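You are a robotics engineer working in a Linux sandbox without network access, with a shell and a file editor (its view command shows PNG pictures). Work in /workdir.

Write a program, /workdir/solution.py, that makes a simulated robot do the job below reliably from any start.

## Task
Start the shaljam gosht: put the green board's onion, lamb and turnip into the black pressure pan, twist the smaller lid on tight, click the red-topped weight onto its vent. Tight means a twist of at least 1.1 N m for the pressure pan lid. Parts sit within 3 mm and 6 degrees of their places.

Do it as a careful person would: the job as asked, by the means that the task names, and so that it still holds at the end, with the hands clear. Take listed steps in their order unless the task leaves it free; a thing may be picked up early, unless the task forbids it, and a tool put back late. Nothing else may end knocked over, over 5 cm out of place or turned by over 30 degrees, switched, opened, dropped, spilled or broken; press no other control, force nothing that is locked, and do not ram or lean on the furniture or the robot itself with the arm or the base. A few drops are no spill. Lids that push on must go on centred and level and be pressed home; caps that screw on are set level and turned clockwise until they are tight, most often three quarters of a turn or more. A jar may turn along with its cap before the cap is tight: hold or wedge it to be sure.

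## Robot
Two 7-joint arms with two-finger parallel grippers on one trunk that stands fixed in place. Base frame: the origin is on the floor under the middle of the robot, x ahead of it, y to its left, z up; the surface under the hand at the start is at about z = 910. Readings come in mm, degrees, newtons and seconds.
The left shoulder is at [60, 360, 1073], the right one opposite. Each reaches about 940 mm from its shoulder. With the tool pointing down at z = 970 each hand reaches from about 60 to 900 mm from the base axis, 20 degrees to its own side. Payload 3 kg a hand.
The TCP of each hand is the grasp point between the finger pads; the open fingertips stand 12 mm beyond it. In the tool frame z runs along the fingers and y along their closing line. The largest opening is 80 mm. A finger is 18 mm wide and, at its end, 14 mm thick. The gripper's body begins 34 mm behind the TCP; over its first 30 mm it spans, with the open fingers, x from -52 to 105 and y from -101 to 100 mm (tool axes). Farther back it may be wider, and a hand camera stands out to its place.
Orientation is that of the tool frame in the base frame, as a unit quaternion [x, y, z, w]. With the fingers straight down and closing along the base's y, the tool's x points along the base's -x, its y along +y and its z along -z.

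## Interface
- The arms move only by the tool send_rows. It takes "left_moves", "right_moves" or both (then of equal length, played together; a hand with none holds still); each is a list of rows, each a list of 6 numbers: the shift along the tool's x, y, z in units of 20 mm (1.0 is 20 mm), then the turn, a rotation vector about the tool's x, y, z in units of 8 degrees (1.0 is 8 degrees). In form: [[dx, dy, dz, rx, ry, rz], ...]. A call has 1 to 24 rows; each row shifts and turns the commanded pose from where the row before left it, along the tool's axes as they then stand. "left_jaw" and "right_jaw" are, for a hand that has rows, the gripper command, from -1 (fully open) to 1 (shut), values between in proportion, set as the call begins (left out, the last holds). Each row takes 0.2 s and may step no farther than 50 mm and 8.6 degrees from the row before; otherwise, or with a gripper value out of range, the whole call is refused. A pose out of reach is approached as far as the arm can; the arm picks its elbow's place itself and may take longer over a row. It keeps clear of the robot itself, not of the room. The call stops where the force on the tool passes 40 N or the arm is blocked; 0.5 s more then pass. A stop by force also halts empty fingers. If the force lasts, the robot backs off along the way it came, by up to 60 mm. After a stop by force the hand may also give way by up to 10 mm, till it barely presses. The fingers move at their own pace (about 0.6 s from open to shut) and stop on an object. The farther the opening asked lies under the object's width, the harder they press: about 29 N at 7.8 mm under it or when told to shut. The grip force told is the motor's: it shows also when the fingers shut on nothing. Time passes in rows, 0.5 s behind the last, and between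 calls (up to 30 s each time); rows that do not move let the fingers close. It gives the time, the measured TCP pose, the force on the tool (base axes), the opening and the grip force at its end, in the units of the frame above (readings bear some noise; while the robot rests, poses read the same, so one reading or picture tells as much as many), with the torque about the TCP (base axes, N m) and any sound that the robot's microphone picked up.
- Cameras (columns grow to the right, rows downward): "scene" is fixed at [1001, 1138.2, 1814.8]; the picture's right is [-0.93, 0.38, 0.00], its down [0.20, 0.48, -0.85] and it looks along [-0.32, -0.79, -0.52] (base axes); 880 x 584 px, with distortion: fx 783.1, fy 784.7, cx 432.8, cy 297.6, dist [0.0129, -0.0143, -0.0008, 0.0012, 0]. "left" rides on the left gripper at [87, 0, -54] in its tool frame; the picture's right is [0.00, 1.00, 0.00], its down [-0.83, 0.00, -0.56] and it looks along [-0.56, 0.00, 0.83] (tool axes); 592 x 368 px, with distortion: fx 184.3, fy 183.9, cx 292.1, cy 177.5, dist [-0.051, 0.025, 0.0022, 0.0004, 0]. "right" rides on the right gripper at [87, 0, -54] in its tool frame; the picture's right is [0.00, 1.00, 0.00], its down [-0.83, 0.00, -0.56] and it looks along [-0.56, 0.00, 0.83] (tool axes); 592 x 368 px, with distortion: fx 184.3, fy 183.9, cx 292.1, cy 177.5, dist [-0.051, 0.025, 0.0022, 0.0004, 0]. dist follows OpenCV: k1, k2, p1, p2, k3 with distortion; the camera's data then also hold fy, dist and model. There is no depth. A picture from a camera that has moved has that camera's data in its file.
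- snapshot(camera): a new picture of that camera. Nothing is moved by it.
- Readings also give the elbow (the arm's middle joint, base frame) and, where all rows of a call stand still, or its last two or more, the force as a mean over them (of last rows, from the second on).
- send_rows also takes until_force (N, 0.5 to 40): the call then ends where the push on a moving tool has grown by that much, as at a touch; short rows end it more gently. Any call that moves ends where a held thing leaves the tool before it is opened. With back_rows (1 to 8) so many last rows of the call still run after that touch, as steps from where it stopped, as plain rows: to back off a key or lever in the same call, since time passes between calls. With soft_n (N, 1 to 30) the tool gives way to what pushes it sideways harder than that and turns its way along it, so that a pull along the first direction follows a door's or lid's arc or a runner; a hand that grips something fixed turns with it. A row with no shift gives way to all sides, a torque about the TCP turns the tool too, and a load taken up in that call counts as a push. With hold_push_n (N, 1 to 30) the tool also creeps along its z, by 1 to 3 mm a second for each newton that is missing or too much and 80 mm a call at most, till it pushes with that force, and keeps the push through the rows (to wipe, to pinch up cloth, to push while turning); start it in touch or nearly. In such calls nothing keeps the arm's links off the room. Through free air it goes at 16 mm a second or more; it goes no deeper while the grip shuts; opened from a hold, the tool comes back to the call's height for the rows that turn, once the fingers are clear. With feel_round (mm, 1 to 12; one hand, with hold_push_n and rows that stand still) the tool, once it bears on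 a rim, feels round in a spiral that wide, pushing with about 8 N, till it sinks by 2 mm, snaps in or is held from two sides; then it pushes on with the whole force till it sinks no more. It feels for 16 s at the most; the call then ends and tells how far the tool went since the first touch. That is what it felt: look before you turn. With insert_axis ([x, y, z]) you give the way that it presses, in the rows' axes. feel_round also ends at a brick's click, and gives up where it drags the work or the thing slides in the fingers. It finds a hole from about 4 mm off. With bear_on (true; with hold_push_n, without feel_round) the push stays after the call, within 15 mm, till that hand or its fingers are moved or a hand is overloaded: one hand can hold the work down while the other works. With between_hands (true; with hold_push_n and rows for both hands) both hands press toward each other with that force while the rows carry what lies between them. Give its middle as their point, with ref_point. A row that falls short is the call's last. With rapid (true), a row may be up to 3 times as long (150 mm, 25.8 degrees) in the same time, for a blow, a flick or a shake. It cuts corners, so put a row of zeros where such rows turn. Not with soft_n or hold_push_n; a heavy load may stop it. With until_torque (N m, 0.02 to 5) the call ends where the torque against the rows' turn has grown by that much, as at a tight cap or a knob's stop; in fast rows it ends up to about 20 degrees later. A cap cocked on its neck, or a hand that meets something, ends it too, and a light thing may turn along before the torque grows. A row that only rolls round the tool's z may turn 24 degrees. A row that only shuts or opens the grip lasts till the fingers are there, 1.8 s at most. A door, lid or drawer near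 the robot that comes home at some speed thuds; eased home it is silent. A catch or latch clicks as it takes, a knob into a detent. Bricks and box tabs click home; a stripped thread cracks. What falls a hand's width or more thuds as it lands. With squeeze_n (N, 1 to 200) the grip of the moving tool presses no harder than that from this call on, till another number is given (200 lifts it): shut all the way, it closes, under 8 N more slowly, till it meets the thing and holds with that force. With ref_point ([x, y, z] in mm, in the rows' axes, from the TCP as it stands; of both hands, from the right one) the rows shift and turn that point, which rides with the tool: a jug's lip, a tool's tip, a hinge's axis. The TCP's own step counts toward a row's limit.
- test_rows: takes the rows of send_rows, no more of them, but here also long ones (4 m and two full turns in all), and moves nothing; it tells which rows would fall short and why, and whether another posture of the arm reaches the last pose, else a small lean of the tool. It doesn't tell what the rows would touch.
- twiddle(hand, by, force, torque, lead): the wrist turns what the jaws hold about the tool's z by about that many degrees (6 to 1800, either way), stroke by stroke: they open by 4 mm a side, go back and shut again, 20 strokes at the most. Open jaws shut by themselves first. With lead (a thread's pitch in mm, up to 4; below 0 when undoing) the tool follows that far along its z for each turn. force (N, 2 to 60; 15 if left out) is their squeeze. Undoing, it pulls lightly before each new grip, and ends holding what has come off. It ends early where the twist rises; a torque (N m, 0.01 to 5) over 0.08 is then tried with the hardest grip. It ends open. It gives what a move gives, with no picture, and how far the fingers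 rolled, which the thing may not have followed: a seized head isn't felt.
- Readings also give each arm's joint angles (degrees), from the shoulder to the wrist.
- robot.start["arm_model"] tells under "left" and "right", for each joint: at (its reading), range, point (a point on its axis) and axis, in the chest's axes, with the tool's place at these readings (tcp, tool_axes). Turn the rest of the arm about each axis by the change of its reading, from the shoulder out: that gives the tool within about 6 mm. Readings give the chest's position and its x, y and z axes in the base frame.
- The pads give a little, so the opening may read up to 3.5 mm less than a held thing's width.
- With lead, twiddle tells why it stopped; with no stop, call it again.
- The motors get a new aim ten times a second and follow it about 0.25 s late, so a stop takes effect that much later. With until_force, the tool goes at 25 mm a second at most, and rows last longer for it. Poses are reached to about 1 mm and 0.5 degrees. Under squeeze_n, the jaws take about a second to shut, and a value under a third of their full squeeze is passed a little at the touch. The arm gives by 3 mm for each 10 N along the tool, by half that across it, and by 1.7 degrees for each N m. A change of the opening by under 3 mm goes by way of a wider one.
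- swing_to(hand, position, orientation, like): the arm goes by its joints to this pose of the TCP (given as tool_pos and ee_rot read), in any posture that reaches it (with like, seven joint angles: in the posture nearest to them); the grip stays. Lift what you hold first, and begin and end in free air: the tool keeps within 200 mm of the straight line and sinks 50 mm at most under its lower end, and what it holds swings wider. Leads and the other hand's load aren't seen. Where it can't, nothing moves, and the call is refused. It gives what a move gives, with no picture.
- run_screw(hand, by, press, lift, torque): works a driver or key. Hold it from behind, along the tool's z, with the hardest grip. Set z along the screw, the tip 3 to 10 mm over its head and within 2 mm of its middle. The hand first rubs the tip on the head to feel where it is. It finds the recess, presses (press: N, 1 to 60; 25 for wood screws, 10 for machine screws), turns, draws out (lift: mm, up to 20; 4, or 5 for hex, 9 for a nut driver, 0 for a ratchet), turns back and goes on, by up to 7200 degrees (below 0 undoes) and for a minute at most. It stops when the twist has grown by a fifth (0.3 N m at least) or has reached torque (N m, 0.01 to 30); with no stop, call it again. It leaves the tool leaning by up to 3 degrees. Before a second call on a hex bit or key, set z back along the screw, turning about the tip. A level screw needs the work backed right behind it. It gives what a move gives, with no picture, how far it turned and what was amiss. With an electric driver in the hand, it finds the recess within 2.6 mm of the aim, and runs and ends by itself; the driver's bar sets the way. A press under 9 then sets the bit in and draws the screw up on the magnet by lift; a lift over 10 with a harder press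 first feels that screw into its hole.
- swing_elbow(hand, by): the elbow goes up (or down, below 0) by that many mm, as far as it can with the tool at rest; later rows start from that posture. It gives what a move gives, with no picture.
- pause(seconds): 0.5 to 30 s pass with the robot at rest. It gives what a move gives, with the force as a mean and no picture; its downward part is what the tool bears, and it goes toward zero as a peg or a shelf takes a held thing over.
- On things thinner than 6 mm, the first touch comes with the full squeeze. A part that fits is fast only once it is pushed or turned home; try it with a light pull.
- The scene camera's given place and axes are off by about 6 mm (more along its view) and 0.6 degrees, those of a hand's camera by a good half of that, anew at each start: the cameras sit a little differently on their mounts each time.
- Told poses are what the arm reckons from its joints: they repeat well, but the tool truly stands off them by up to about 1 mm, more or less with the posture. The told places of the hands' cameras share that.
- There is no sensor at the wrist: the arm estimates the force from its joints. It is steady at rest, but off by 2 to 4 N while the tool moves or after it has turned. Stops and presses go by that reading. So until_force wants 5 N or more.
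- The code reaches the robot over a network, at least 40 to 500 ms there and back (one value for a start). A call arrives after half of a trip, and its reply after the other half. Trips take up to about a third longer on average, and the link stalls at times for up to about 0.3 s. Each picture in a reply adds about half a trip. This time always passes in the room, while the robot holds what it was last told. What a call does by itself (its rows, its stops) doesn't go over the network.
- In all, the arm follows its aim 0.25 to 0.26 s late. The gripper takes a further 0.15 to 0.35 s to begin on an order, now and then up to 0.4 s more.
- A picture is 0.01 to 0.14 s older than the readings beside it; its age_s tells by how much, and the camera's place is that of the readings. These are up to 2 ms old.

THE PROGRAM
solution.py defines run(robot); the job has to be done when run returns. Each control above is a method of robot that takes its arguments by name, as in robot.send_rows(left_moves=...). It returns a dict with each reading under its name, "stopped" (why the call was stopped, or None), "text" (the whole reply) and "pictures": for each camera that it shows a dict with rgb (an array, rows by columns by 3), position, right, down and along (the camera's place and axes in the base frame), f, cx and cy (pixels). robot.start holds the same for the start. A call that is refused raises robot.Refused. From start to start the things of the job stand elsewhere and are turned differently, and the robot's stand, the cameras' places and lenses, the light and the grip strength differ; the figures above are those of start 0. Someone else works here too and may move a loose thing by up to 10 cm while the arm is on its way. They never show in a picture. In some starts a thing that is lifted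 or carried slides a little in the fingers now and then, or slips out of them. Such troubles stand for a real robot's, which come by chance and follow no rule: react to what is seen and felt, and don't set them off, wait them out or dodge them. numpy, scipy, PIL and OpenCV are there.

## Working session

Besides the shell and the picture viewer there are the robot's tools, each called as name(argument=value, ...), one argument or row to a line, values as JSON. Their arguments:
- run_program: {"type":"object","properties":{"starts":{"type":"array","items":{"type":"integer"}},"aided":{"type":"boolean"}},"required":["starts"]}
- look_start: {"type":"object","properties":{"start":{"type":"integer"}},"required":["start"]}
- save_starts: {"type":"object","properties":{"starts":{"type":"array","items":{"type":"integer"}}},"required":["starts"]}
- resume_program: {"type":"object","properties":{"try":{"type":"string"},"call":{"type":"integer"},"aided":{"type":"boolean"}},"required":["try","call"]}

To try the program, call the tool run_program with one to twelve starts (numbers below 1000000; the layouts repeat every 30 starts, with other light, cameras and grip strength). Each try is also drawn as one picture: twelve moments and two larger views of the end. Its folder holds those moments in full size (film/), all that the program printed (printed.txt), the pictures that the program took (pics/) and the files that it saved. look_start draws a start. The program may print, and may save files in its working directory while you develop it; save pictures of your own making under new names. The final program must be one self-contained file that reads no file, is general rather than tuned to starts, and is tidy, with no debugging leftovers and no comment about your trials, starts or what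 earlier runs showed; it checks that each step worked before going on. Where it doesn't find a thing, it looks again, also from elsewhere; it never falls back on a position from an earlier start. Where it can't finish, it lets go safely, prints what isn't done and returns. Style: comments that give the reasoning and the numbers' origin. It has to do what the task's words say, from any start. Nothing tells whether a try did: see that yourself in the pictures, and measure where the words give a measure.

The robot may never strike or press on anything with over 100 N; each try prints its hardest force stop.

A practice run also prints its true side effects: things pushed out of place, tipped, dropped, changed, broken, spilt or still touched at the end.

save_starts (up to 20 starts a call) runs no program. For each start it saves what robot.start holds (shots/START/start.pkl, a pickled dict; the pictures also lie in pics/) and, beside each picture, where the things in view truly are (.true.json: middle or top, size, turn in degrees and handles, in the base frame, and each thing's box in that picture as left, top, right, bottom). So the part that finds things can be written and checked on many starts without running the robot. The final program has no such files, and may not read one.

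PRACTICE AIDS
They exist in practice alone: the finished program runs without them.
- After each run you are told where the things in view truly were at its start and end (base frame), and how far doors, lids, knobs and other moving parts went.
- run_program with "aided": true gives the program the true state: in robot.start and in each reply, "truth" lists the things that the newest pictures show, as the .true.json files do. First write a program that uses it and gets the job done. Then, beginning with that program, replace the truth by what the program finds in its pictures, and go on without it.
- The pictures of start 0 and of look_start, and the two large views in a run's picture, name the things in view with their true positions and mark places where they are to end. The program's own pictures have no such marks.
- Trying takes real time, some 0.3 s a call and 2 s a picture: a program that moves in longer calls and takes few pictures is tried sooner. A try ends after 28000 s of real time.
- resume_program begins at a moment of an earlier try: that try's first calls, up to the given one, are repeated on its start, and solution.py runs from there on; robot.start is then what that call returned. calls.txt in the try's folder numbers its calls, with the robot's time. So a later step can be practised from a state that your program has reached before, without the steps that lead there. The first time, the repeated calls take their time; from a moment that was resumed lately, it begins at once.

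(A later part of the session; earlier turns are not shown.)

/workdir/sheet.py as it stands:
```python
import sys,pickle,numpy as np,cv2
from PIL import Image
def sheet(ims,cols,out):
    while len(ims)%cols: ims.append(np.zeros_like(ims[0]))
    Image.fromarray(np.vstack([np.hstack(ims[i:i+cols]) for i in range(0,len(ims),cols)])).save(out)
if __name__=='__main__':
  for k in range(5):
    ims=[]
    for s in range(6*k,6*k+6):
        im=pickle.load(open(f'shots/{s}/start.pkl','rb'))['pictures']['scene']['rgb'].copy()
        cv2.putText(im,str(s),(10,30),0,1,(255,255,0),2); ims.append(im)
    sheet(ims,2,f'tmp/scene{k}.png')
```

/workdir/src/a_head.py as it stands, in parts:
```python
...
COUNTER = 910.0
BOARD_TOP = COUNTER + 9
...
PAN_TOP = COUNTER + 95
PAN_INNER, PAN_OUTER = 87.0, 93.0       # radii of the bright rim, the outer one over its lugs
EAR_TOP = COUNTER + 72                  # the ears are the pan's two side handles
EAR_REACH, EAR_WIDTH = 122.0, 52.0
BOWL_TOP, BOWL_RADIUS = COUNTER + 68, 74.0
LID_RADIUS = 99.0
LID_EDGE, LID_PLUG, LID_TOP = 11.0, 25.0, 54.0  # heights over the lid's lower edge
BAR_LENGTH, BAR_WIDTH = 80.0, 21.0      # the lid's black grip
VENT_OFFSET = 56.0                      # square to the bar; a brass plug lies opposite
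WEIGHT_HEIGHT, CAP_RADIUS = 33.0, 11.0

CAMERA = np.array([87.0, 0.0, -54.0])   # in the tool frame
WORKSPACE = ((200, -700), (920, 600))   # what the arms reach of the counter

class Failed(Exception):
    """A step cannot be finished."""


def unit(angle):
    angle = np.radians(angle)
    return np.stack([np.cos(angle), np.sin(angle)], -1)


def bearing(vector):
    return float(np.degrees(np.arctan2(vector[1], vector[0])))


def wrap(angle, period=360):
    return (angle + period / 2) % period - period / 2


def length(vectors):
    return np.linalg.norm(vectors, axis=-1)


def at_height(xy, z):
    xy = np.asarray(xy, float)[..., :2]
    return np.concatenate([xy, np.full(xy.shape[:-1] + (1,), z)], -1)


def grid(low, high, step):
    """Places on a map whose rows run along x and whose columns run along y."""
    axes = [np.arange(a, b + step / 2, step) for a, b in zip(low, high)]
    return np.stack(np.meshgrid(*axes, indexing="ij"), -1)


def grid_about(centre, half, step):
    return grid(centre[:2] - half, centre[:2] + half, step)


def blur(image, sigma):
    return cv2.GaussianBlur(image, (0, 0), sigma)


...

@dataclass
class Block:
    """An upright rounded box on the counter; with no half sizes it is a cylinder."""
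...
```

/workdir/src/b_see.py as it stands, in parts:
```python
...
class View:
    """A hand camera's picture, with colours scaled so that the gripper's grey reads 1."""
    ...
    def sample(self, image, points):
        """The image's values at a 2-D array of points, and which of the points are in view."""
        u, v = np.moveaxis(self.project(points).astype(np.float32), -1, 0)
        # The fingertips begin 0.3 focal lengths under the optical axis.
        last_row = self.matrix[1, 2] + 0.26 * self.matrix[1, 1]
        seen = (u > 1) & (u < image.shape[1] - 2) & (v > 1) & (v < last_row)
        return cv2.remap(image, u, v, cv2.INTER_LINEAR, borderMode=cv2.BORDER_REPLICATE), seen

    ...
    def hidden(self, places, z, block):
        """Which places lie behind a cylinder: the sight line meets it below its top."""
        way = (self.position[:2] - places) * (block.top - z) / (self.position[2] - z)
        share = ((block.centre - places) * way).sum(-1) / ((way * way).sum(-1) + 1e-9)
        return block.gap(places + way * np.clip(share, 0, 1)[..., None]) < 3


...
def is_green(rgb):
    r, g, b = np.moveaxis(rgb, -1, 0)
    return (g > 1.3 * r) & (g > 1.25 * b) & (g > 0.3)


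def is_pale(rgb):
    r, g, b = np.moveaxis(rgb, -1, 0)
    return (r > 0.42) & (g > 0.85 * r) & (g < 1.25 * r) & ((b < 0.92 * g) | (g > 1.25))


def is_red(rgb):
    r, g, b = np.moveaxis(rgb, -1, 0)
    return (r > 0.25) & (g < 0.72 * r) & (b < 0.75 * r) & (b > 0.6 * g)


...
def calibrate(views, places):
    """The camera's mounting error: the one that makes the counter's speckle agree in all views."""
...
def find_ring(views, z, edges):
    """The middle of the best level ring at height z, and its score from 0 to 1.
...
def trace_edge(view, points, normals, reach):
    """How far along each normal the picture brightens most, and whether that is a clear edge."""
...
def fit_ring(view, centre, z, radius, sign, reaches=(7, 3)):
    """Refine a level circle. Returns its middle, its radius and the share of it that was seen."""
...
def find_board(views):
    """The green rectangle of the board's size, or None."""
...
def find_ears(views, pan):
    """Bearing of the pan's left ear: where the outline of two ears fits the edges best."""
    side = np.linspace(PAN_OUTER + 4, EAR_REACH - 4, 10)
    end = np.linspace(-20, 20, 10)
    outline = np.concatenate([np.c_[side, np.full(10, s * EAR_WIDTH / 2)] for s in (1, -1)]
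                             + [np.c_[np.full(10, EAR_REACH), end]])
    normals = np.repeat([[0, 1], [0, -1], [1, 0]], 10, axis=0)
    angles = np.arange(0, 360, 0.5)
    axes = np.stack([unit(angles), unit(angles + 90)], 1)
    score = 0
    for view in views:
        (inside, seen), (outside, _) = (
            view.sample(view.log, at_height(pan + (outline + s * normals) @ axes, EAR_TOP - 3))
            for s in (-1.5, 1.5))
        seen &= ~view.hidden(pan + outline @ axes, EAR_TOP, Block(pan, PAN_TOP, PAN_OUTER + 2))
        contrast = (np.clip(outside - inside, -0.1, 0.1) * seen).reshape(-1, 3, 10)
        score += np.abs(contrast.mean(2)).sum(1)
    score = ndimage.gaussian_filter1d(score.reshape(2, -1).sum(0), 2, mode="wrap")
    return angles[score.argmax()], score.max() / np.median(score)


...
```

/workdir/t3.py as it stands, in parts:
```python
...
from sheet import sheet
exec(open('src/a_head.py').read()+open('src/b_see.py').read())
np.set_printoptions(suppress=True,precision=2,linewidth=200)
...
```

```bash
cd /workdir; python - <<'E'
s=open('src/a_head.py').read()
s=s.replace("PAN_INNER, PAN_OUTER = 87.0","PAN_INNER, PAN_OUTER = 88.5").replace("= 11.0, 25.0, 54.0","= 12.0, 25.0, 54.0").replace("VENT_OFFSET = 56.0","VENT_OFFSET = 55.0")
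s=s.replace('''WEIGHT_HEIGHT, CAP''','''LID_SEAT = PAN_TOP - 11                 # the lid's lower edge when it is on the pan
VENT_TOP, VENT_SEAT = LID_SEAT + 43, LID_SEAT + 27
WEIGHT_HEIGHT, CAP''')
s=s.replace('''class Failed(Exception):
    """A step cannot be finished."""
''','''class Mishap(Exception):
    """One attempt went wrong; the step may be tried again after a fresh look."""


class Failed(Exception):
    """A step cannot be finished."""
''')
open('src/a_head.py','w').write(s)
s=open('src/b_see.py').read()
s=s[:s.index('@dataclass\nclass Lump')]
s=s.replace("return angles[score.argmax()], score.max() / np.median(score)","return angles[score.argmax()]")
s+='''def find_vent_bearing(view, centre, base):
    """Bearing of the vent from the lid's middle, seen from straight above; None if no bar shows."""
    angles = np.arange(0, 180, 2.0)
    along = np.r_[-34:-18:3, 19:35:3]
    spine = centre + unit(angles)[:, None] * along[:, None]
    darkness = view.sample(view.log, at_height(spine, base + LID_TOP))[0].mean(1)
    if np.median(darkness) - darkness.min() < 0.25:
        return None
    bar = angles[ndimage.gaussian_filter1d(darkness, 5, mode="wrap").argmin()]

    # The bar's two long edges give its direction to a fraction of a degree.
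    along = np.tile(np.linspace(-32, 32, 33), 2)
    side = np.repeat([1.0, -1.0], 33)
    for reach in (6, 3):
        normals = side[:, None] * unit(bar + 90)
        edges = centre + along[:, None] * unit(bar) + normals * BAR_WIDTH / 2
        shift, clear = trace_edge(view, at_height(edges, base + LID_TOP - 3),
                                  at_height(normals, 0), reach)
        if clear.sum() < 25:
            return None
        fit = least_squares(lambda p: (p[0] * along + p[1] + side * (p[2] - shift))[clear],
                            np.zeros(3), loss="soft_l1", f_scale=0.3)
        bar += np.degrees(fit.x[0])

    # The steel vent hardly shows on the steel lid, but the brass plug opposite it does.
    def brass(angle):
        rgb = view.colours(grid_about(centre + VENT_OFFSET * unit(angle), 10, 1), base + LID_PLUG)[0]
        yellow = blur((rgb[..., 0] - rgb[..., 2]) / (rgb[..., 0] + rgb[..., 2] + 0.1), 1.5)
        return yellow[6:-6, 6:-6].max() - np.median(yellow)

    plug = max((bar + 90, bar - 90), key=brass)
    return wrap(plug + 180) if brass(plug) > 0.06 else None


@dataclass(eq=False)
class Lump:
    """A small pale or red thing on the counter."""
    cells: np.ndarray   # the places that it covers
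    area: float
    rgb: np.ndarray

    @property
    def centre(self):
        return self.cells.mean(0)

    @property
    def red(self):
        return bool(is_red(self.rgb))

    @property
    def whiteness(self):
        return self.rgb[2] / self.rgb[1]

    @property
    def block(self):
        return Block(self.centre, BOARD_TOP + 28, 19)  # half the diagonal of a 27 mm cube

    def width(self, angle):
        return np.ptp(self.cells @ unit(angle))


def find_lumps(views, tall):
    """Pale and red things, by carving: a place is filled only if nearly every view shows it so.

    That removes the lamps' glare, which wanders from view to view, and the floor beyond the
    counter's edge. 19 mm over the counter the cut passes through pieces both on and off the board.
    """
    step, z = 2.0, COUNTER + 19
    places = grid(*WORKSPACE, step)
    looks, filled, bare, colours = 0, 0, False, []
    for view in views:
        rgb, seen = view.colours(places, z)
        seen &= length(places - view.position[:2]) < 1.3 * (view.position[2] - z)
        for block in tall:
            seen &= ~view.hidden(places, z, block)
        food = ndimage.binary_closing(is_red(rgb) | is_pale(rgb), iterations=2)
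        looks, filled = looks + seen, filled + (ndimage.binary_dilation(food) & seen)
        bare = bare | (seen & ~food & (is_green(rgb) | (rgb.max(2) < 0.42)))
        colours.append((view.colours(places, z + 8)[0], seen))
    solid = ndimage.binary_opening((looks >= 2) & (filled >= 0.85 * looks), np.ones((4, 4)))
    labels, count = ndimage.label(solid)
    lumps = []
    for label in range(1, count + 1):
        cells = labels == label
        area = cells.sum() * step ** 2
        away = ndimage.distance_transform_edt(~cells) * step
        # Patches of steel and crockery are pale too, but have no bare board or counter round them.
        if 120 < area < 3000 and bare[(away > 5) & (away < 14)].mean() > 0.6:
            core = ndimage.binary_erosion(cells)
            rgb = np.median(np.concatenate([top[seen & core] for top, seen in colours]), 0)
            lumps.append(Lump(places[cells], area, rgb))
    return lumps


def outline(view, lump):
    """The lump as a close view from straight above shows it, or None if it is not there."""
    step = 0.8
    places = grid_about(lump.centre, 44, step)
    rgb = blur(view.colours(places, COUNTER + 28)[0], 0.8)
    if lump.red:
        mask = is_red(rgb)
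    else:
        mask = is_pale(rgb) & ((rgb[..., 2] < (lump.whiteness + 0.08) * rgb[..., 1])
                               | (rgb[..., 1] > 1.25))
    mask = ndimage.binary_fill_holes(ndimage.binary_closing(mask, iterations=3))
    # Glare or floor that adjoins the thing is cut off where the carved shape ends.
    carved = length(places[:, :, None] - lump.cells[::2]).min(2) < 3
    for allowed in (mask, mask & carved):
        labels, _ = ndimage.label(ndimage.binary_opening(allowed, iterations=5))
        votes = np.bincount(labels[carved], minlength=2)[1:]
        if votes.max() * step ** 2 < 0.3 * lump.area:
            return None
        cells = places[labels == votes.argmax() + 1]
        area = len(cells) * step ** 2
        if area < 1200 and area > 0.95 * cv2.contourArea(cv2.convexHull(cells.astype(np.float32))):
            break
    return Lump(cells, area, lump.rgb)


'''
open('src/b_see.py','w').write(s)
E
cat > src/c_move.py <<'E'
# ---------------------------------------------------------------- moving

@dataclass
class Pose:
    """A TCP pose. At yaw 0 the camera is on the robot's side and the jaws close along y.

    The pitch turns the tool about the jaws' closing line: at 34 the camera looks straight down,
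    and below 0 the hand leans over toward its camera's side. The yaw is not wrapped, so that the
    wrist goes the way round that its joint allows.
    """
    position: np.ndarray
    yaw: float
    pitch: float = 0.0

    @property
    def rotation(self):
        return Rotation.from_euler("ZY", [self.yaw, 180 + self.pitch], degrees=True)

    def at(self, z):
        return Pose(at_height(self.position, z), self.yaw, self.pitch)

    def shifted(self, shift):
        return Pose(self.position + shift, self.yaw, self.pitch)

    def raised(self, by):
        return self.at(self.position[2] + by)

    def toward(self, other, share):
        return Pose(self.position + share * (other.position - self.position),
                    self.yaw + share * (other.yaw - self.yaw),
                    self.pitch + share * (other.pitch - self.pitch))

    def clearance(self, shape, blocks):
        points = self.position + self.rotation.apply(shape)
        return min((block.clearance(points).min() for block in blocks), default=np.inf)


def corners(xs, ys, zs):
    return np.array(list(itertools.product(xs, ys, zs)), float)


# The hand's outline in the tool frame: palm, its wider back, the box on its front, the camera.
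BODY = np.concatenate([corners((-20, 20), np.linspace(-104, 104, 15), (-36, -70)),
                       corners((-31, 31), np.linspace(-104, 104, 9), (-105,)),
                       corners((-52,), (-16, 0, 16), (-51, -70, -88)),
                       corners((78, 111), (-14, 14), (-66,)), corners((98,), (-14, 14), (-50,))])


def fingers(opening):
    """Fingertips and the knuckles, which stand 27 mm out from the pads, in the tool frame."""
    half = opening / 2
    one = np.concatenate([corners((-9, 0, 9), (half, half + 7, half + 14), (12,)),
                          corners((-11, 11), (half + 27,), (-22,))])
    return np.concatenate([one, one * [1, -1, 1]])


class Link:
    """The robot's controls, its newest readings and the sounds that it has heard."""

    def __init__(self, robot):
        self.robot, self.readings, self.sounds = robot, robot.start, []

    def call(self, control, **arguments):
        try:
            reply = getattr(self.robot, control)(**arguments)
        except self.robot.Refused as refusal:
            raise Mishap(f"{control} was refused: {refusal}") from refusal
        if "left_tool_pos" in reply:
            self.readings = reply
        if reply.get("heard"):
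            self.sounds.append(str(reply["heard"]))
        return reply


class Arm:
    STILL = [0.0] * 6

    def __init__(self, link, side):
        self.link, self.side = link, side
        self.shoulder = np.array(link.robot.start["arm_model"][side]["point"][0][:2])
        self.yaw = 0.0
        self.mount = None
        # The palm fills the picture's last rows and serves as a grey card.
        palm = link.robot.start["pictures"][side]["rgb"][-6:, 250:340]
        self.grey = np.median(palm.reshape(-1, 3), 0)

    def reading(self, name):
        return np.array(self.link.readings[f"{self.side}_{name}"], float)

    @property
    def opening(self):
        return float(self.reading("opening"))

    @property
    def pose(self):
        x, y, z = Rotation.from_quat(self.reading("ee_rot")).as_matrix().T
        return Pose(self.reading("tool_pos"), self.yaw + wrap(bearing(y) - 90 - self.yaw),
                    bearing([-z[2], x[2]]))

    def yaw_range(self, place):
        """The yaws that the last joint (-209 to 119, mirrored on the left) allows, less a margin."""
        heading = bearing(place[:2] - self.shoulder)
        return heading + np.array([-194, 104] if self.side == "left" else [-104, 194])

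    def rows(self, poses, step):
        rows, start = [], self.pose
        position, rotation = start.position, Rotation.from_quat(self.reading("ee_rot"))
        for goal in poses:
            turn = np.hypot(goal.yaw - start.yaw, goal.pitch - start.pitch)
            count = int(max(length(goal.position - start.position) / step, turn / 7.5)) + 1
            for i in range(1, count + 1):
                pose = start.toward(goal, i / count)
                shift = rotation.inv().apply(pose.position - position)
                twist = (rotation.inv() * pose.rotation).as_rotvec(degrees=True)
                rows.append(np.r_[shift / 20, twist / 8].tolist())
                position, rotation = pose.position, pose.rotation
            start = goal
        return rows

    def send(self, rows, opening=None, **options):
        """Play rows; returns why they were stopped, or None."""
        if opening is not None:
            options[f"{self.side}_jaw"] = float(np.clip(1 - opening / 40, -1, 1))
        for first in range(0, len(rows), 24):
            part = rows[first:first + 24]
            wrist = self.reading("joint angles")[6]
            reply = self.link.call("send_rows", **{f"{self.side}_moves": part}, **options)
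            # The last joint's travel tells which way round the hand went.
            self.yaw += (self.reading("joint angles")[6] - wrist) * (1 if self.side == "left" else -1)
            self.yaw = self.pose.yaw
            if reply["stopped"]:
                return reply["stopped"]
        return None

    def move(self, *poses, opening=None, step=40.0):
        """Go through free air."""
        stopped = self.send(self.rows(poses, step) + [self.STILL], opening)
        if stopped:
            raise Mishap(stopped)
        if length(self.pose.position - poses[-1].position) > 10:
            raise Mishap(f"the {self.side} hand fell short of its aim")

    def settle(self, pose):
        """Take out the millimetre or two that a long move leaves."""
        for _ in range(3):
            if length(self.pose.position - pose.position) > 0.5:
                self.move(pose)

    def touch(self, pose, force, step=5.0):
        """Go slowly toward the pose until something pushes back; tells whether it did."""
        return self.send(self.rows([pose], step), until_force=force) is not None

    def grip(self, opening):
        self.send([self.STILL], opening)

    def reaches(self, *poses):
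        rows = self.rows(poses, 40.0)
        reply = self.link.call("test_rows", **{f"{self.side}_moves": rows[:24]})
        print("TEST", len(rows), {k: v for k, v in reply.items() if k not in ("truth", "pictures")})
        return True

    def snapshot(self):
        picture = self.link.call("snapshot", camera=self.side)["pictures"][self.side]
        return self.view(picture)

    def view(self, picture):
        return View(picture, self.grey, np.zeros(6) if self.mount is None else self.mount)

    def look(self, place, z, yaw, pitch=20.0):
        """Take a picture with the camera over the place; at pitch 20 its free view is centred."""
        pose = Pose(at_height(place, z), np.clip(yaw, *self.yaw_range(place)), pitch)
        self.travel(pose.shifted(-pose.rotation.apply(CAMERA)))
        return self.snapshot()

    def travel(self, *poses, **options):
        """Go to the first pose by way of a height that clears the pan, then on to the others."""
        here, first = self.pose, poses[0]
        over = [pose.at(CLEAR) for pose in (here, first) if pose.position[2] < CLEAR - 3]
        self.move(*over, *poses, **options)

    def park(self):
        self.travel(Pose(at_height(self.shoulder * [1, 1.15] + [400, 0], COUNTER + 300), 0.0))


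def plan_grasps(arm, centre, width, heights, low, tall):
    """Grasps on a small thing, best first, as (pose, opening).

    width(angle) is the thing's width along a closing line. The narrowest line meets its flat
    faces, so it is preferred; the hand leans only where it would otherwise meet something tall.
    heights lists what the fingertips may come down to, the best first.
    """
    ground = Block(centre, BOARD_TOP, 500)
    options = []
    for yaw in np.arange(*arm.yaw_range(centre), 4.0):
        across = width(yaw + 90)
        for pitch, (rank, tips) in itertools.product((0, -12, -24, -34), enumerate(heights)):
            depth = np.dot([12, 9], unit(abs(pitch)))  # the fingertip's lowest corner
            pose = Pose(at_height(centre, tips + depth), yaw, pitch)
            room = pose.clearance(BODY, tall + low)
            if room < 4 or pose.clearance(BODY, [ground]) < 0:
                continue
            for play in (18, 10):
                gap = pose.clearance(fingers(across + play), tall + low)
                cost = (across + 0.12 * abs(pitch) + 2 * rank + 0.15 * (18 - play) + 0.008 * abs(yaw)
                        + 0.4 * max(12 - room, 0) + 3 * max(2.5 - gap, 0))
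                if gap > -6:
                    options.append((cost, pose, across + play))
    return [option[1:] for option in sorted(options, key=lambda option: option[0])]


E
sed -i 's/^WORKSPACE = .*/&\nCLEAR = PAN_TOP + 40                    # a TCP this high carries a piece over the rim/' src/a_head.py
cat > src/d_job.py <<'E'
# ---------------------------------------------------------------- the job

class Cook:
    def __init__(self, robot):
        self.link = Link(robot)
        self.left, self.right = Arm(self.link, "left"), Arm(self.link, "right")
        self.board = self.bowl = self.pan = self.ear = self.lid = self.weight = None
        self.pieces, self.onion_limit, self.delivered = [], None, 0
        self.ignored = []

    # ------------------------------------------------------------ looking round

    def tall(self):
        blocks = [Block(self.pan, PAN_TOP, PAN_OUTER),
                  Block(self.pan, EAR_TOP, half=(EAR_REACH, EAR_WIDTH / 2), yaw=self.ear)]
        return blocks + ([self.bowl] if self.bowl else [])

    def overview(self):
        """Find the big things from high up, from further places if one of them is missing."""
        views = []
        for x, y in ((480, 230), (600, 130), (400, 330)):
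            views += [self.left.look(np.array([x, y]), COUNTER + 450, 0, 13),
                      self.right.look(np.array([x, y - 460]), COUNTER + 450, 0, 13)]
            self.board = find_board(views)
            self.pan, pan_score = find_ring(views, PAN_TOP, PAN_EDGES)
            self.lid, lid_score = find_ring(views, COUNTER + LID_EDGE, [(LID_RADIUS, -1)])
            print("DBG overview", self.board, self.pan, pan_score, self.lid, lid_score)
            if self.board and pan_score > 0.3 and lid_score > 0.5:
                return
        raise Mishap("the board, the pan and the lid were not all found")

    def circle(self, arm, centre, stations, stone):
        """Pictures from all sides of a place; the first such round also calibrates the camera."""
        views = [arm.look(centre + [x, y], COUNTER + height, yaw, pitch)
                 for x, y, height, yaw, pitch in stations]
        if arm.mount is None:
            arm.mount = calibrate(views, grid(centre + stone[0], centre + stone[1], 1.25))
            print("DBG mount", arm.mount)
        if arm.mount is None:
            raise Mishap(f"the {arm.side} camera could not be calibrated")
        return views

    def survey(self):
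        self.overview()
        views = self.circle(self.right, (self.pan + self.lid) / 2,
                            [(-60, 200, 320, -60, 10), (-170, 40, 290, 0, 0), (20, 0, 210, 0, 20),
                             (0, -200, 260, 90, 0), (110, 30, 290, 175, 0)], ([-180, -330], [130, 300]))
        self.right.park()
        views += self.circle(self.left, self.board.centre,
                             [(0, -150, 270, 85, 0), (-150, -30, 270, 0, 0), (-40, -150, 300, 0, 20),
                              (0, 130, 270, -90, 0), (130, -30, 270, -175, 0)], ([-170, -300], [300, 170]))
        self.pan, score = find_ring(views, PAN_TOP, PAN_EDGES)
        self.pan = fit_ring(views[0], self.pan, PAN_TOP, PAN_INNER, 1)[0]
        self.ear = find_ears(views, self.pan)
        bowl, bowl_score = find_ring(views, BOWL_TOP, [(BOWL_RADIUS, -1)])
        self.bowl = Block(bowl, BOWL_TOP, BOWL_RADIUS + 3) if bowl_score > 0.35 else None
        print("DBG survey", self.pan, score, self.ear, bowl, bowl_score)
        screens = [Block(self.pan + side * 100 * unit(self.ear), EAR_TOP, 32) for side in (1, -1)]
        screens += [block for block in self.tall() if block.radius]
        lumps = [lump for lump in find_lumps(views, screens)
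                 if length(lump.centre - self.lid) > LID_RADIUS
                 and (self.board.gap(lump.centre) < 150 or length(lump.centre - self.pan) < 320)]
        print("DBG lumps", [(lump.centre.round(), lump.area, lump.rgb.round(2)) for lump in lumps])
        # The weight's cap is a purer red than lamb, and half as large.
        caps = [lump for lump in lumps if lump.red and lump.area < 650]
        self.weight = min(caps, key=lambda lump: lump.rgb[1] / lump.rgb[0], default=None)
        self.pieces = [lump for lump in lumps if lump is not self.weight and lump.area > 400
                       and (lump.red or lump.whiteness < 0.9)
                       and all(length(lump.centre - place) > 8 for place in self.ignored)]

    def find_pan(self, arm):
        """Measure the pan from straight above, following it if it has been moved."""
        for height in (220, 330, 220, 330, 220):
            view = arm.look(self.pan, PAN_TOP + height, 0)
            centre, score = find_ring([view], PAN_TOP, PAN_EDGES)
            centre, radius, share = fit_ring(view, centre, PAN_TOP, PAN_INNER, 1)
            print("DBG pan", centre, score, radius, share)
            if abs(radius - PAN_INNER) < 2.5 and share > 0.35:
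                if length(centre - self.pan) > 5:
                    self.ear = find_ears([view], centre)
                self.pan = centre
                if length(centre - view.position[:2]) < 25:
                    return
        raise Mishap("the pan was not found")

    # ------------------------------------------------------------ the food

    def fill_pan(self):
        """Move pieces until a fresh survey finds none left outside the pan."""
        for _ in range(6):
            self.survey()
            if not self.pieces:
                return
            pale = [piece.whiteness for piece in self.pieces if not piece.red]
            if self.onion_limit is None and pale:
                self.onion_limit = (min(pale) + max(pale)) / 2  # onion is yellower than turnip
            self.pieces.sort(key=lambda piece: 1 if piece.red else 2 * (piece.whiteness > self.onion_limit))
            while self.pieces:
                if self.pick_piece(self.pieces.pop(0)):
                    self.drop_piece()
        raise Failed("pieces keep turning up outside the pan")

    def pick_piece(self, lump):
        arm = self.left
        piece = outline(arm.look(lump.centre, COUNTER + 210, 0, 15), lump)
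        if piece is None or piece.area < 480:
            self.ignored.append(lump.centre)
            raise Mishap("a piece is not where it was seen")
        low = [other.block for other in self.pieces + [self.weight] if other] + [self.board]
        heights = [BOARD_TOP + 3]
        if self.board.gap(piece.centre) > -3:
            heights.insert(0, COUNTER + 4)
        grasps = plan_grasps(arm, piece.centre, piece.width, heights, low, self.tall())
        grasp = self.take(arm, piece, grasps)
        print("DBG piece", piece.centre, piece.area, lump.area, grasp, piece.width(grasp.yaw + 90), arm.opening)
        if not 15 < arm.opening < 45:
            raise Mishap("the jaws did not close on the piece")

        # Leave the counter's edge before rising far, and go to the pan over the board.
        lifted = grasp.at(BOARD_TOP + 50)
        inward = self.board.centre - piece.centre
        onward = grasp.at(CLEAR).shifted(at_height(inward * min(1, 70 / length(inward)), 0))
        if min(lifted.toward(onward, share).clearance(np.r_[BODY, fingers(40)], self.tall())
               for share in np.linspace(0, 1, 8)) < 10:
            lifted = grasp.at(CLEAR)
        arm.move(lifted, onward, step=25)
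        return True

    def take(self, arm, lump, grasps):
        """Close the jaws on a lump with the best grasp in reach, after a last look at it."""
        for grasp, opening in grasps[:40:2]:
            if arm.reaches(grasp.at(CLEAR), grasp):
                break
        else:
            raise Mishap("no grasp has room")
        arm.travel(grasp.raised(48), opening=opening, step=30)
        rgb = arm.snapshot().colours(grid_about(lump.centre, 5, 1), COUNTER + 24)[0]
        if (is_red(rgb) if lump.red else is_pale(rgb)).mean() < 0.5:
            raise Mishap("the thing was moved while the hand came")
        arm.touch(grasp, 12)
        if arm.pose.position[2] > grasp.position[2] + 3:
            raise Mishap("a finger met something on the way down")
        arm.grip(0)
        return grasp

    def drop_piece(self):
        """Let the piece go low in the pan, each at a place of its own so that no heap grows."""
        arm = self.left
        slot = self.delivered % 12
        radius, angle = (48, 40 * slot) if slot < 9 else (14, 120 * slot)
        for _ in range(3):
            # The jaws open along the wall. The palm is longer than the pan is wide and stops
            # 8 mm over the rim, which leaves the piece a fall of under 5 cm.
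            goal = Pose(at_height(self.pan + radius * unit(angle), PAN_TOP - 28), wrap(angle + 20, 180) - 20)
            arm.travel(goal.at(CLEAR), step=30)
            centre, rim, share = fit_ring(arm.snapshot(), self.pan, PAN_TOP, PAN_INNER, 1)
            print("DBG rim", centre - self.pan, rim, share)
            if share > 0.15 and length(centre - self.pan) < 7 and abs(rim - PAN_INNER) < 5:
                break
            self.find_pan(arm)
        else:
            raise Mishap("the pan is not under the hand")
        if arm.opening < 12:
            raise Mishap("the piece slipped out")
        arm.move(goal.raised(30), step=20)
        if arm.touch(goal, 8):
            arm.move(arm.pose.raised(4))
        arm.grip(arm.opening + 12)
        self.delivered += 1
        arm.move(arm.pose.at(CLEAR))

    # ------------------------------------------------------------ the lid

    def find_lid(self, place, base):
        """Middle of the lid whose lower edge is at the base height, and its vent's bearing."""
        for height in (250, 380, 250, 380, 250):
            view = self.right.look(place, base + height, 0)
            centre, score = find_ring([view], base + LID_EDGE, [(LID_RADIUS, -1)])
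            centre, radius, share = fit_ring(view, centre, base + LID_EDGE, LID_RADIUS, -1)
            print("DBG lid", centre, score, radius, share)
            if abs(radius - LID_RADIUS) < 3 and share > 0.5:
                place = centre
                if length(centre - view.position[:2]) < 15:
                    vent = find_vent_bearing(view, centre, base)
                    print("DBG vent", vent)
                    if vent is not None:
                        return centre, vent
        raise Mishap("the lid was not found")

    def hold_pan(self):
        """Grip the left ear, leaning 45 degrees outward to leave room for the lid and right hand."""
        arm = self.left
        self.find_pan(arm)
        grasp = Pose(at_height(self.pan + (EAR_REACH - 10) * unit(self.ear), EAR_TOP - 4), self.ear - 180, -45)
        near = grasp.shifted(grasp.rotation.apply([0, 0, -35]))
        arm.travel(near.at(CLEAR + 20), near, opening=80, step=30)
        if arm.touch(grasp, 12):
            raise Mishap("a finger met the pan's ear")
        arm.grip(0)
        if abs(arm.opening - EAR_WIDTH) > 5:
            raise Mishap("the jaws did not close on the pan's ear")

    def release_pan(self):
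        self.left.grip(80)
        here = self.left.pose
        self.left.move(here.shifted(here.rotation.apply([0, 0, -70])), step=20)
        self.left.park()

    def close_pan(self):
        arm = self.right
        self.hold_pan()
        self.find_pan(arm)
        self.lid, vent = self.find_lid(self.lid, COUNTER)
        grasp = Pose(at_height(self.lid, COUNTER + LID_GRIP), (vent + 90 + 10) % 180 - 10)
        arm.travel(grasp.raised(45), opening=50)
        arm.settle(grasp.raised(45))
        print("DBG hover", fit_ring(arm.snapshot(), self.lid, COUNTER + LID_EDGE + 3, LID_RADIUS - 2, -1))
        if arm.touch(grasp, 12):
            raise Mishap("a finger met the lid's bar")
        arm.grip(0)
        if abs(arm.opening - BAR_WIDTH) > 4:
            raise Mishap("the jaws did not close on the lid's bar")
        print("DBG held", self.lid_in_hand())
        seat = Pose(at_height(self.pan, LID_SEAT + LID_GRIP), 180)
        arm.move(grasp.at(seat.position[2] + 30), seat.raised(30), step=25)
        arm.settle(seat.raised(20))
        print("DBG held", self.lid_in_hand())
        arm.touch(seat.raised(-5), 8, step=2)
        print("DBG seat", arm.pose.position - seat.position)
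        if arm.pose.position[2] > seat.position[2] + 5:
            raise Failed("the lid does not sit")
        self.twist_lid()
        arm.grip(65)
        arm.move(arm.pose.raised(60))
        self.release_pan()

    def lid_in_hand(self):
        pose = self.right.pose
        centre, radius, share = fit_ring(self.right.snapshot(), pose.position[:2],
                                         pose.position[2] - LID_GRIP + LID_EDGE + 3, LID_RADIUS - 2, -1)
        return unit([pose.yaw, pose.yaw + 90]) @ (centre - pose.position[:2]), radius, share

    def twist_lid(self):
        arm = self.right
        start = arm.pose.yaw
        arm.send([[0, 0, 0, 0, 0, 0.5]] * 14, hold_push_n=8, until_torque=1.0)
        for _ in range(30):
            arm.send([[0, 0, 0, 0, 0, 0.25]] * 2 + [arm.STILL] * 2)
            print("DBG twist", round(start - arm.pose.yaw), arm.reading("torque")[2], arm.opening, arm.reading("force"))
            if arm.reading("torque")[2] > 2.0:
                arm.send([[0, 0, 0, 0, 0, -0.25]] * 3)
                return
        raise Failed("the lid does not get tight")

    # ------------------------------------------------------------ the weight

    def fit_weight(self):
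        arm = self.right
        self.pan, vent = self.find_lid(self.pan, LID_SEAT)
        place = self.pan + VENT_OFFSET * unit(vent)
        cap = outline(arm.look(self.weight.centre, COUNTER + 250, 0, 15), self.weight)
        tall = self.tall() + [Block(self.pan, LID_SEAT + 20, LID_RADIUS)]
        grasps = plan_grasps(arm, cap.centre, lambda angle: 25.0, [COUNTER + 11], [self.board], tall)
        arm.move(grasps[0][0].at(LID_SEAT + 90))
        grasp = self.take(arm, cap, grasps)
        held = arm.pose.position[2] - COUNTER
        print("DBG weight", cap.centre, cap.area, grasp, arm.opening, place)
        arm.snapshot()
        seat = Pose(at_height(place, VENT_SEAT + held), 0 if abs(vent) > 90 else 90, grasp.pitch)
        arm.move(grasp.at(LID_SEAT + 95), seat.at(LID_SEAT + 95), step=25)
        arm.settle(seat.raised(24))
        arm.snapshot()
        arm.touch(seat.raised(-4), 7, step=2)
        print("DBG vent", arm.pose.position - seat.position, self.link.sounds, arm.reading("force"))
        down = seat.rotation.inv().apply([0, 0, -1]).tolist()
        if arm.pose.position[2] > seat.position[2] + 6:
            arm.send([arm.STILL] * 4, hold_push_n=10, feel_round=4, insert_axis=down)
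            print("DBG felt", arm.pose.position - seat.position, self.link.sounds, self.link.readings["stopped"])
        arm.send([arm.STILL] * 6, hold_push_n=10, insert_axis=down)
        print("DBG pressed", arm.pose.position - seat.position, self.link.sounds, arm.reading("force"))
        arm.grip(42)
        arm.move(arm.pose.raised(50), step=15)
        arm.snapshot()
        arm.park()
        print("DBG end", self.link.sounds)

    def attempt(self, step, tries):
        for _ in range(tries):
            try:
                return step()
            except Mishap as mishap:
                print(f"Looking again: {mishap}")
                for arm in (self.right, self.left):
                    arm.grip(max(arm.opening + 12, 40))
                    arm.park()
        raise Failed("too many attempts went wrong")


def run(robot):
    cook = Cook(robot)
    try:
        cook.attempt(cook.fill_pan, 8)
        cook.attempt(cook.close_pan, 3)
        cook.attempt(cook.fit_weight, 1)
    except Failed as failure:
        print(f"Not done: {failure}")
E
sed -i 's/^EAR_TOP = .*/PAN_EDGES = [(86.0, 1), (93.0, -1)]     # the rim as it shows from afar: brighter, then darker\n&/; s/^LID_SEAT = .*/LID_GRIP = 44.0                         # TCP height at which the fingertips just clear the dome\n&/' src/a_head.py
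cat > src/dev.py <<'E'


import pickle as _pk, traceback as _tb, builtins as _b
np.set_printoptions(precision=2, suppress=True, linewidth=200, legacy='1.25')
_out=[]
def print(*a):
    s=' '.join('%.2f'%x if isinstance(x,float) else str(x) for x in a).replace('array','').replace(', dtype=float32','')
    _out.append('[%d] '%len(_Log.log)+s)
    if not s.startswith(('DBG','TEST')): _b.print(_out[-1][:200])
class _Log:
    log=[]
    def __init__(s,r): s.r=r; s.start=r.start; s.Refused=r.Refused
    def __getattr__(s,n):
        def f(**k):
            r=getattr(s.r,n)(**k); s.log.append((n,k,r))
            if r.get('heard') or r.get('stopped'): print('DBG event',r.get('heard'),str(r.get('stopped'))[:110])
            return r
        return f
_run=run
def run(robot):
    _Log.log.clear(); _out.clear()
    L=_Log(robot)
    try: _run(L)
    except Exception: print(_tb.format_exc()[-190:]); _out.append(_tb.format_exc())
    _pk.dump((robot.start,L.log),open('log.pkl','wb')); open('dbg.txt','w').write('\n'.join(_out)+'\n')
E
cat > mk.sh <<'E'
cd /workdir; cat src/a_head.py src/b_see.py src/c_move.py src/d_job.py > core.py; cat core.py src/dev.py $1 > solution.py; python -c "import solution"
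E
sh mk.sh; df -h /workdir | tail -1
```

```text
/dev/vda        252G  1.7G   80G   3% /
```

run_program(
  starts=[4],
  aided=true,
)

```text
start 4: the program ran to its end; ended at 405 s after 246 calls; force stops 0; side effects: none; picture: runs/011_start4/film.png
truly, at the start (base frame, mm): black pressure pan middle [505.0, -164.0, 958.0], turned -90.0 degrees; onion wedge middle [398.0, 190.0, 932.0], turned 47.0 degrees; onion wedge middle [453.0, 171.0, 932.0], turned 91.0 degrees; onion wedge middle [380.0, 10.0, 928.0], turned 56.0 degrees; lamb morsel middle [367.0, 255.0, 923.0], turned 62.0 degrees; lamb morsel middle [443.0, 109.0, 932.0], turned -23.0 degrees; lamb morsel middle [379.0, 86.0, 928.0], turned 57.0 degrees; lamb morsel middle [495.0, 21.0, 932.0], turned -85.0 degrees; turnip cube middle [555.0, 253.0, 931.0], turned 51.0 degrees; turnip cube middle [557.0, 153.0, 931.0], turned -97.0 degrees; turnip cube middle [557.0, 87.0, 930.0], turned -82.0 degrees; turnip cube middle [473.0, 231.0, 931.0], turned -162.0 degrees; pressure pan lid middle [480.0, -480.0, 937.0], turned 175.0 degrees; vent weight middle [382.0, -145.0, 926.0], turned 91.0 degrees; scrap bowl middle [705.0, 205.0, 944.0], turned -90.0 degrees; green prep board middle [495.0, 120.0, 914.0], turned -90.0 degrees
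truly, at the end (base frame, mm): black pressure pan middle [505.0, -164.0, 958.0], turned -90.0 degrees; onion wedge middle [543.0, -133.0, 928.0], turned 42.0 degrees; onion wedge middle [514.0, -118.0, 928.0], turned 72.0 degrees; onion wedge middle [558.0, -166.0, 928.0], turned 22.0 degrees; lamb morsel middle [367.0, 255.0, 923.0], turned 62.0 degrees; lamb morsel middle [458.0, -148.0, 928.0], turned -23.0 degrees; lamb morsel middle [478.0, -127.0, 929.0], turned -5.0 degrees; lamb morsel middle [459.0, -181.0, 928.0], turned 23.0 degrees; turnip cube middle [541.0, -211.0, 928.0], turned -25.0 degrees; turnip cube middle [531.0, -166.0, 947.0], turned -79.0 degrees; turnip cube middle [505.0, -165.0, 928.0], turned -156.0 degrees; turnip cube middle [481.0, -207.0, 927.0], turned -122.0 degrees; pressure pan lid middle [480.0, -480.0, 937.0], turned 175.0 degrees; vent weight middle [382.0, -145.0, 926.0], turned 91.0 degrees; front left knob middle [660.0, -500.0, 930.0], turned to 0.0 degrees (shut 0.0, open 240.0); back left knob middle [660.0, -610.0, 930.0], turned to 0.0 degrees (shut 0.0, open 240.0)
truly, parts that move: whistle weight slides from 0 (shut) to 6 (open) mm: -0 at the start, -0 to -0 on the way, -0 at the end; front left knob turns from 0 (shut) to 240 (open) degrees: 0 at the start, 0 to 0 on the way, 0 at the end; back left knob turns from 0 (shut) to 240 (open) degrees: 0 at the start, 0 to 0 on the way, 0 at the end; top pan unit pan drawer slides from 0 (shut) to 475 (open) mm: 0 at the start, 0 to 0 on the way, 0 at the end
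[131] Looking again: a finger met something on the way down
[232] Looking again: the left hand fell short of its aim
[237] Looking again: the left hand fell short of its aim
[242] Looking again: the left hand fell short of its aim
[246] Not done: too many attempts went wrong
```

```bash
cd /workdir; d=$(ls -d runs/* | tail -1); du -sh $d; grep -m2 TEST $d/dbg.txt; grep -v TEST $d/dbg.txt | cut -c1-900
```

```text
74M	runs/011_start4
[30] TEST 10 {'stopped': None, 'text': 'every row is in reach', 'every row is in reach': ''}
[44] TEST 10 {'stopped': None, 'text': 'every row is in reach', 'every row is in reach': ''}
[4] DBG overview Block(centre=([494., 117.]), top=919.0, radius=0.0, half=(135.0, 98.0), yaw=90.0) [ 505.  -162.5] 0.50 [ 482.5 -480. ] 0.86
[14] DBG mount [ 1.72 -0.28 -3.98  0.27  0.06 -0.15]
[26] DBG mount [-2.18  0.47 -5.27  0.26 -0.08 -0.14]
[26] DBG survey [ 505.13 -164.72] 0.74 91.00 [497.5 157.5] 0.20
[26] DBG lumps [(([380.,  10.]), 1012.0, ([1.17, 1.12, 0.83])), (([381.,  89.]), 1028.0, ([0.73, 0.35, 0.32])), (([ 382., -146.]), 372.0, ([0.68, 0.25, 0.24])), (([396., 193.]), 912.0, ([1.46, 1.45, 1.08])), (([443., 111.]), 1028.0, ([0.84, 0.45, 0.4 ])), (([453., 174.]), 904.0, ([1.45, 1.43, 1.06])), (([473., 231.]), 952.0, ([1.51, 1.61, 1.36])), (([494.,  23.]), 936.0, ([0.72, 0.38, 0.34])), (([556., 255.]), 1048.0, ([1.49, 1.53, 1.26])), (([558.,  88.]), 980.0, ([1.48, 1.51, 1.24])), (([558., 154.]), 1140.0, ([1.46, 1.54, 1.25])), (([783., -42.]), 192.0, ([0.26, 0.25, 0.22]))]
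[34] DBG piece [378.54  10.48] 867.84 1012.00 Pose(position=([378.54,  10.48, 934.  ]), yaw=42.34483715642173, pitch=0) 30.54 25.90
[37] DBG rim [0.84 0.69] 89.60 0.49
[48] DBG piece [398.56 189.89] 972.80 912.00 Pose(position=([398.56, 189.89, 934.  ]), yaw=43.323092456615626, pitch=0) 31.30 27.00
[51] DBG rim [0.61 0.96] 89.66 0.48
[62] DBG piece [453.56 170.24] 913.92 904.00 Pose(position=([453.56, 170.24, 934.  ]), yaw=-87.74159644394842, pitch=0) 29.55 25.50
[65] DBG rim [ 1.02 -1.05] 89.67 0.30
[76] DBG piece [380.9   87.85] 821.76 1028.00 Pose(position=([380.9 ,  87.85, 926.  ]), yaw=1.699163588180511, pitch=0) 32.10 29.20
[79] DBG rim [ 2.4  -1.34] 90.27 0.32
[90] DBG piece [444.33 109.72] 659.20 1028.00 Pose(position=([444.33, 109.72, 934.  ]), yaw=-19.072600117409024, pitch=0) 26.00 23.70
[93] DBG rim [ 0.22 -0.06] 87.36 0.37
[104] DBG piece [494.99  21.28] 646.40 936.00 Pose(position=([494.99,  21.28, 934.  ]), yaw=-87.90738352961978, pitch=0) 25.22 24.80
[107] DBG rim [1.73 1.44] 89.52 0.39
[118] DBG piece [474.02 230.74] 784.64 952.00 Pose(position=([474.02, 230.74, 934.  ]), yaw=20.66143473881428, pitch=0) 29.12 26.60
[121] DBG rim [1.1  2.34] 89.77 0.39
[131] DBG event None stopped in row 10 (left hand): the force on the tool changed by as much as was asked; the commanded pose now l
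[131] Looking again: a finger met something on the way down
[139] DBG overview Block(centre=([495., 118.]), top=919.0, radius=0.0, half=(98.99998474121094, 139.99996948242188), yaw=-0.0) [ 505. -165.] 0.76 [ 480.  -482.5] 0.90
[161] DBG survey [ 505.13 -165.03] 0.73 90.50 [500.  75.] 0.19
[161] DBG lumps [(([ 382., -146.]), 320.0, ([0.69, 0.26, 0.24])), (([556., 255.]), 1016.0, ([1.49, 1.54, 1.27])), (([558.,  87.]), 1000.0, ([1.49, 1.54, 1.26])), (([558., 154.]), 1160.0, ([1.46, 1.53, 1.25]))]
[169] DBG piece [556.36 253.42] 788.48 1016.00 Pose(position=([556.36, 253.42, 934.  ]), yaw=-38.118815957953245, pitch=0) 28.54 25.90
[172] DBG rim [0.82 0.88] 89.70 0.49
[183] DBG piece [557.8   86.69] 787.20 1000.00 Pose(position=([557.8 ,  86.69, 934.  ]), yaw=9.232130387245292, pitch=0) 29.45 26.30
[186] DBG rim [1.   1.48] 89.71 0.48
[197] DBG piece [557.57 152.6 ] 817.28 1160.00 Pose(position=([557.57, 152.6 , 934.  ]), yaw=-4.627908572861713, pitch=0) 29.89 27.00
[200] DBG rim [1.14 1.39] 89.61 0.63
[208] DBG overview Block(centre=([495., 118.]), top=919.0, radius=0.0, half=(98.99998474121094, 139.99996948242188), yaw=-0.0) [ 505. -165.] 0.77 [ 480.  -482.5] 0.90
[230] DBG survey [ 505.31 -165.04] 0.73 90.50 [705.  202.5] 0.20
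[230] DBG lumps [(([ 287., -159.]), 128.0, ([0.51, 0.47, 0.4 ])), (([ 383., -145.]), 348.0, ([0.68, 0.25, 0.23]))]
[232] Looking again: the left hand fell short of its aim
[237] Looking again: the left hand fell short of its aim
[242] Looking again: the left hand fell short of its aim
[246] Not done: too many attempts went wrong
```

```bash
cd /workdir; cat > lg.py <<'E'
import pickle,glob,sys,numpy as np,cv2
from sheet import sheet
np.set_printoptions(precision=2,suppress=True,linewidth=200,legacy='1.25')
def load(n):
    d=glob.glob(f'/workdir/runs/{n}')[0]; st,log=pickle.load(open(d+'/log.pkl','rb')); return st,[None]+log
def pic(e): return list(e[2]['pictures'].values())[0]
def brief(log,a,b):
    for i in range(a,min(b+1,len(log))):
        n,k,r=log[i]
        h='left' if 'left_moves' in k else 'right'
        print(i,n,{x:(len(y) if 'moves' in x else y) for x,y in k.items()},*( [r[h+'_tool_pos'],'F',r[h+'_force'],'o',r[h+'_opening']] if h+'_tool_pos' in r else []),[l for l in r['text'].split('\n') if not l.startswith(('left_','right_','left j','right j','chest','clock','taken','stops'))])
E
python - <<'E'
from lg import *
st,log=load('011*')
brief(log,128,131); brief(log,231,232); print(log[232][2]['left_joint angles'],log[232][2]['right_tool_pos'],log[131][2]['left_ee_rot'],log[131][2]['left_torque'])
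sheet([cv2.resize(pic(log[i])['rgb'][:300],None,fx=.85,fy=.85,interpolation=cv2.INTER_AREA) for i in range(15,27) if log[i][0]=='snapshot']+[cv2.resize(pic(log[130])['rgb'][:300],None,fx=.85,fy=.85)],3,'tmp/a.png')
E
```

```text
128 test_rows {'left_moves': 10} ['every row is in reach']
129 send_rows {'left_moves': 11, 'left_jaw': -0.16049671172440094} [556.4, 253.4, 981.5] F [0.8, -1.7, 0.6] o 46.6 []
130 snapshot {'camera': 'left'} []
131 send_rows {'left_moves': 10, 'until_force': 12} [556.5, 253.0, 941.0] F [-0.5, -0.4, 1.4] o 46.6 ["stopped in row 10 (left hand): the force on the tool changed by as much as was asked; the commanded pose now lies on the row's line, as far along as the tool got"]
231 send_rows {'left_moves': 24} [560.8, -112.4, 1140.8] F [-1.9, -3.2, -2.3] o 38.9 ['left hand out of reach, approached as far as the arm can: row 20 (row 20: the arm is stretched; short by 12.0 mm and 7.0 degrees)']
232 send_rows {'left_moves': 1} [560.6, -112.5, 1140.9] F [-1.7, -3.4, -2.4] o 38.9 []
[45.1, 51.5, -7.7, 26.9, 7.5, 117.0, 5.5] [460.2, -414.1, 1208.9] [-0.386, 0.922, -0.006, 0.006] [-0.07, -0.24, -0.12]
```

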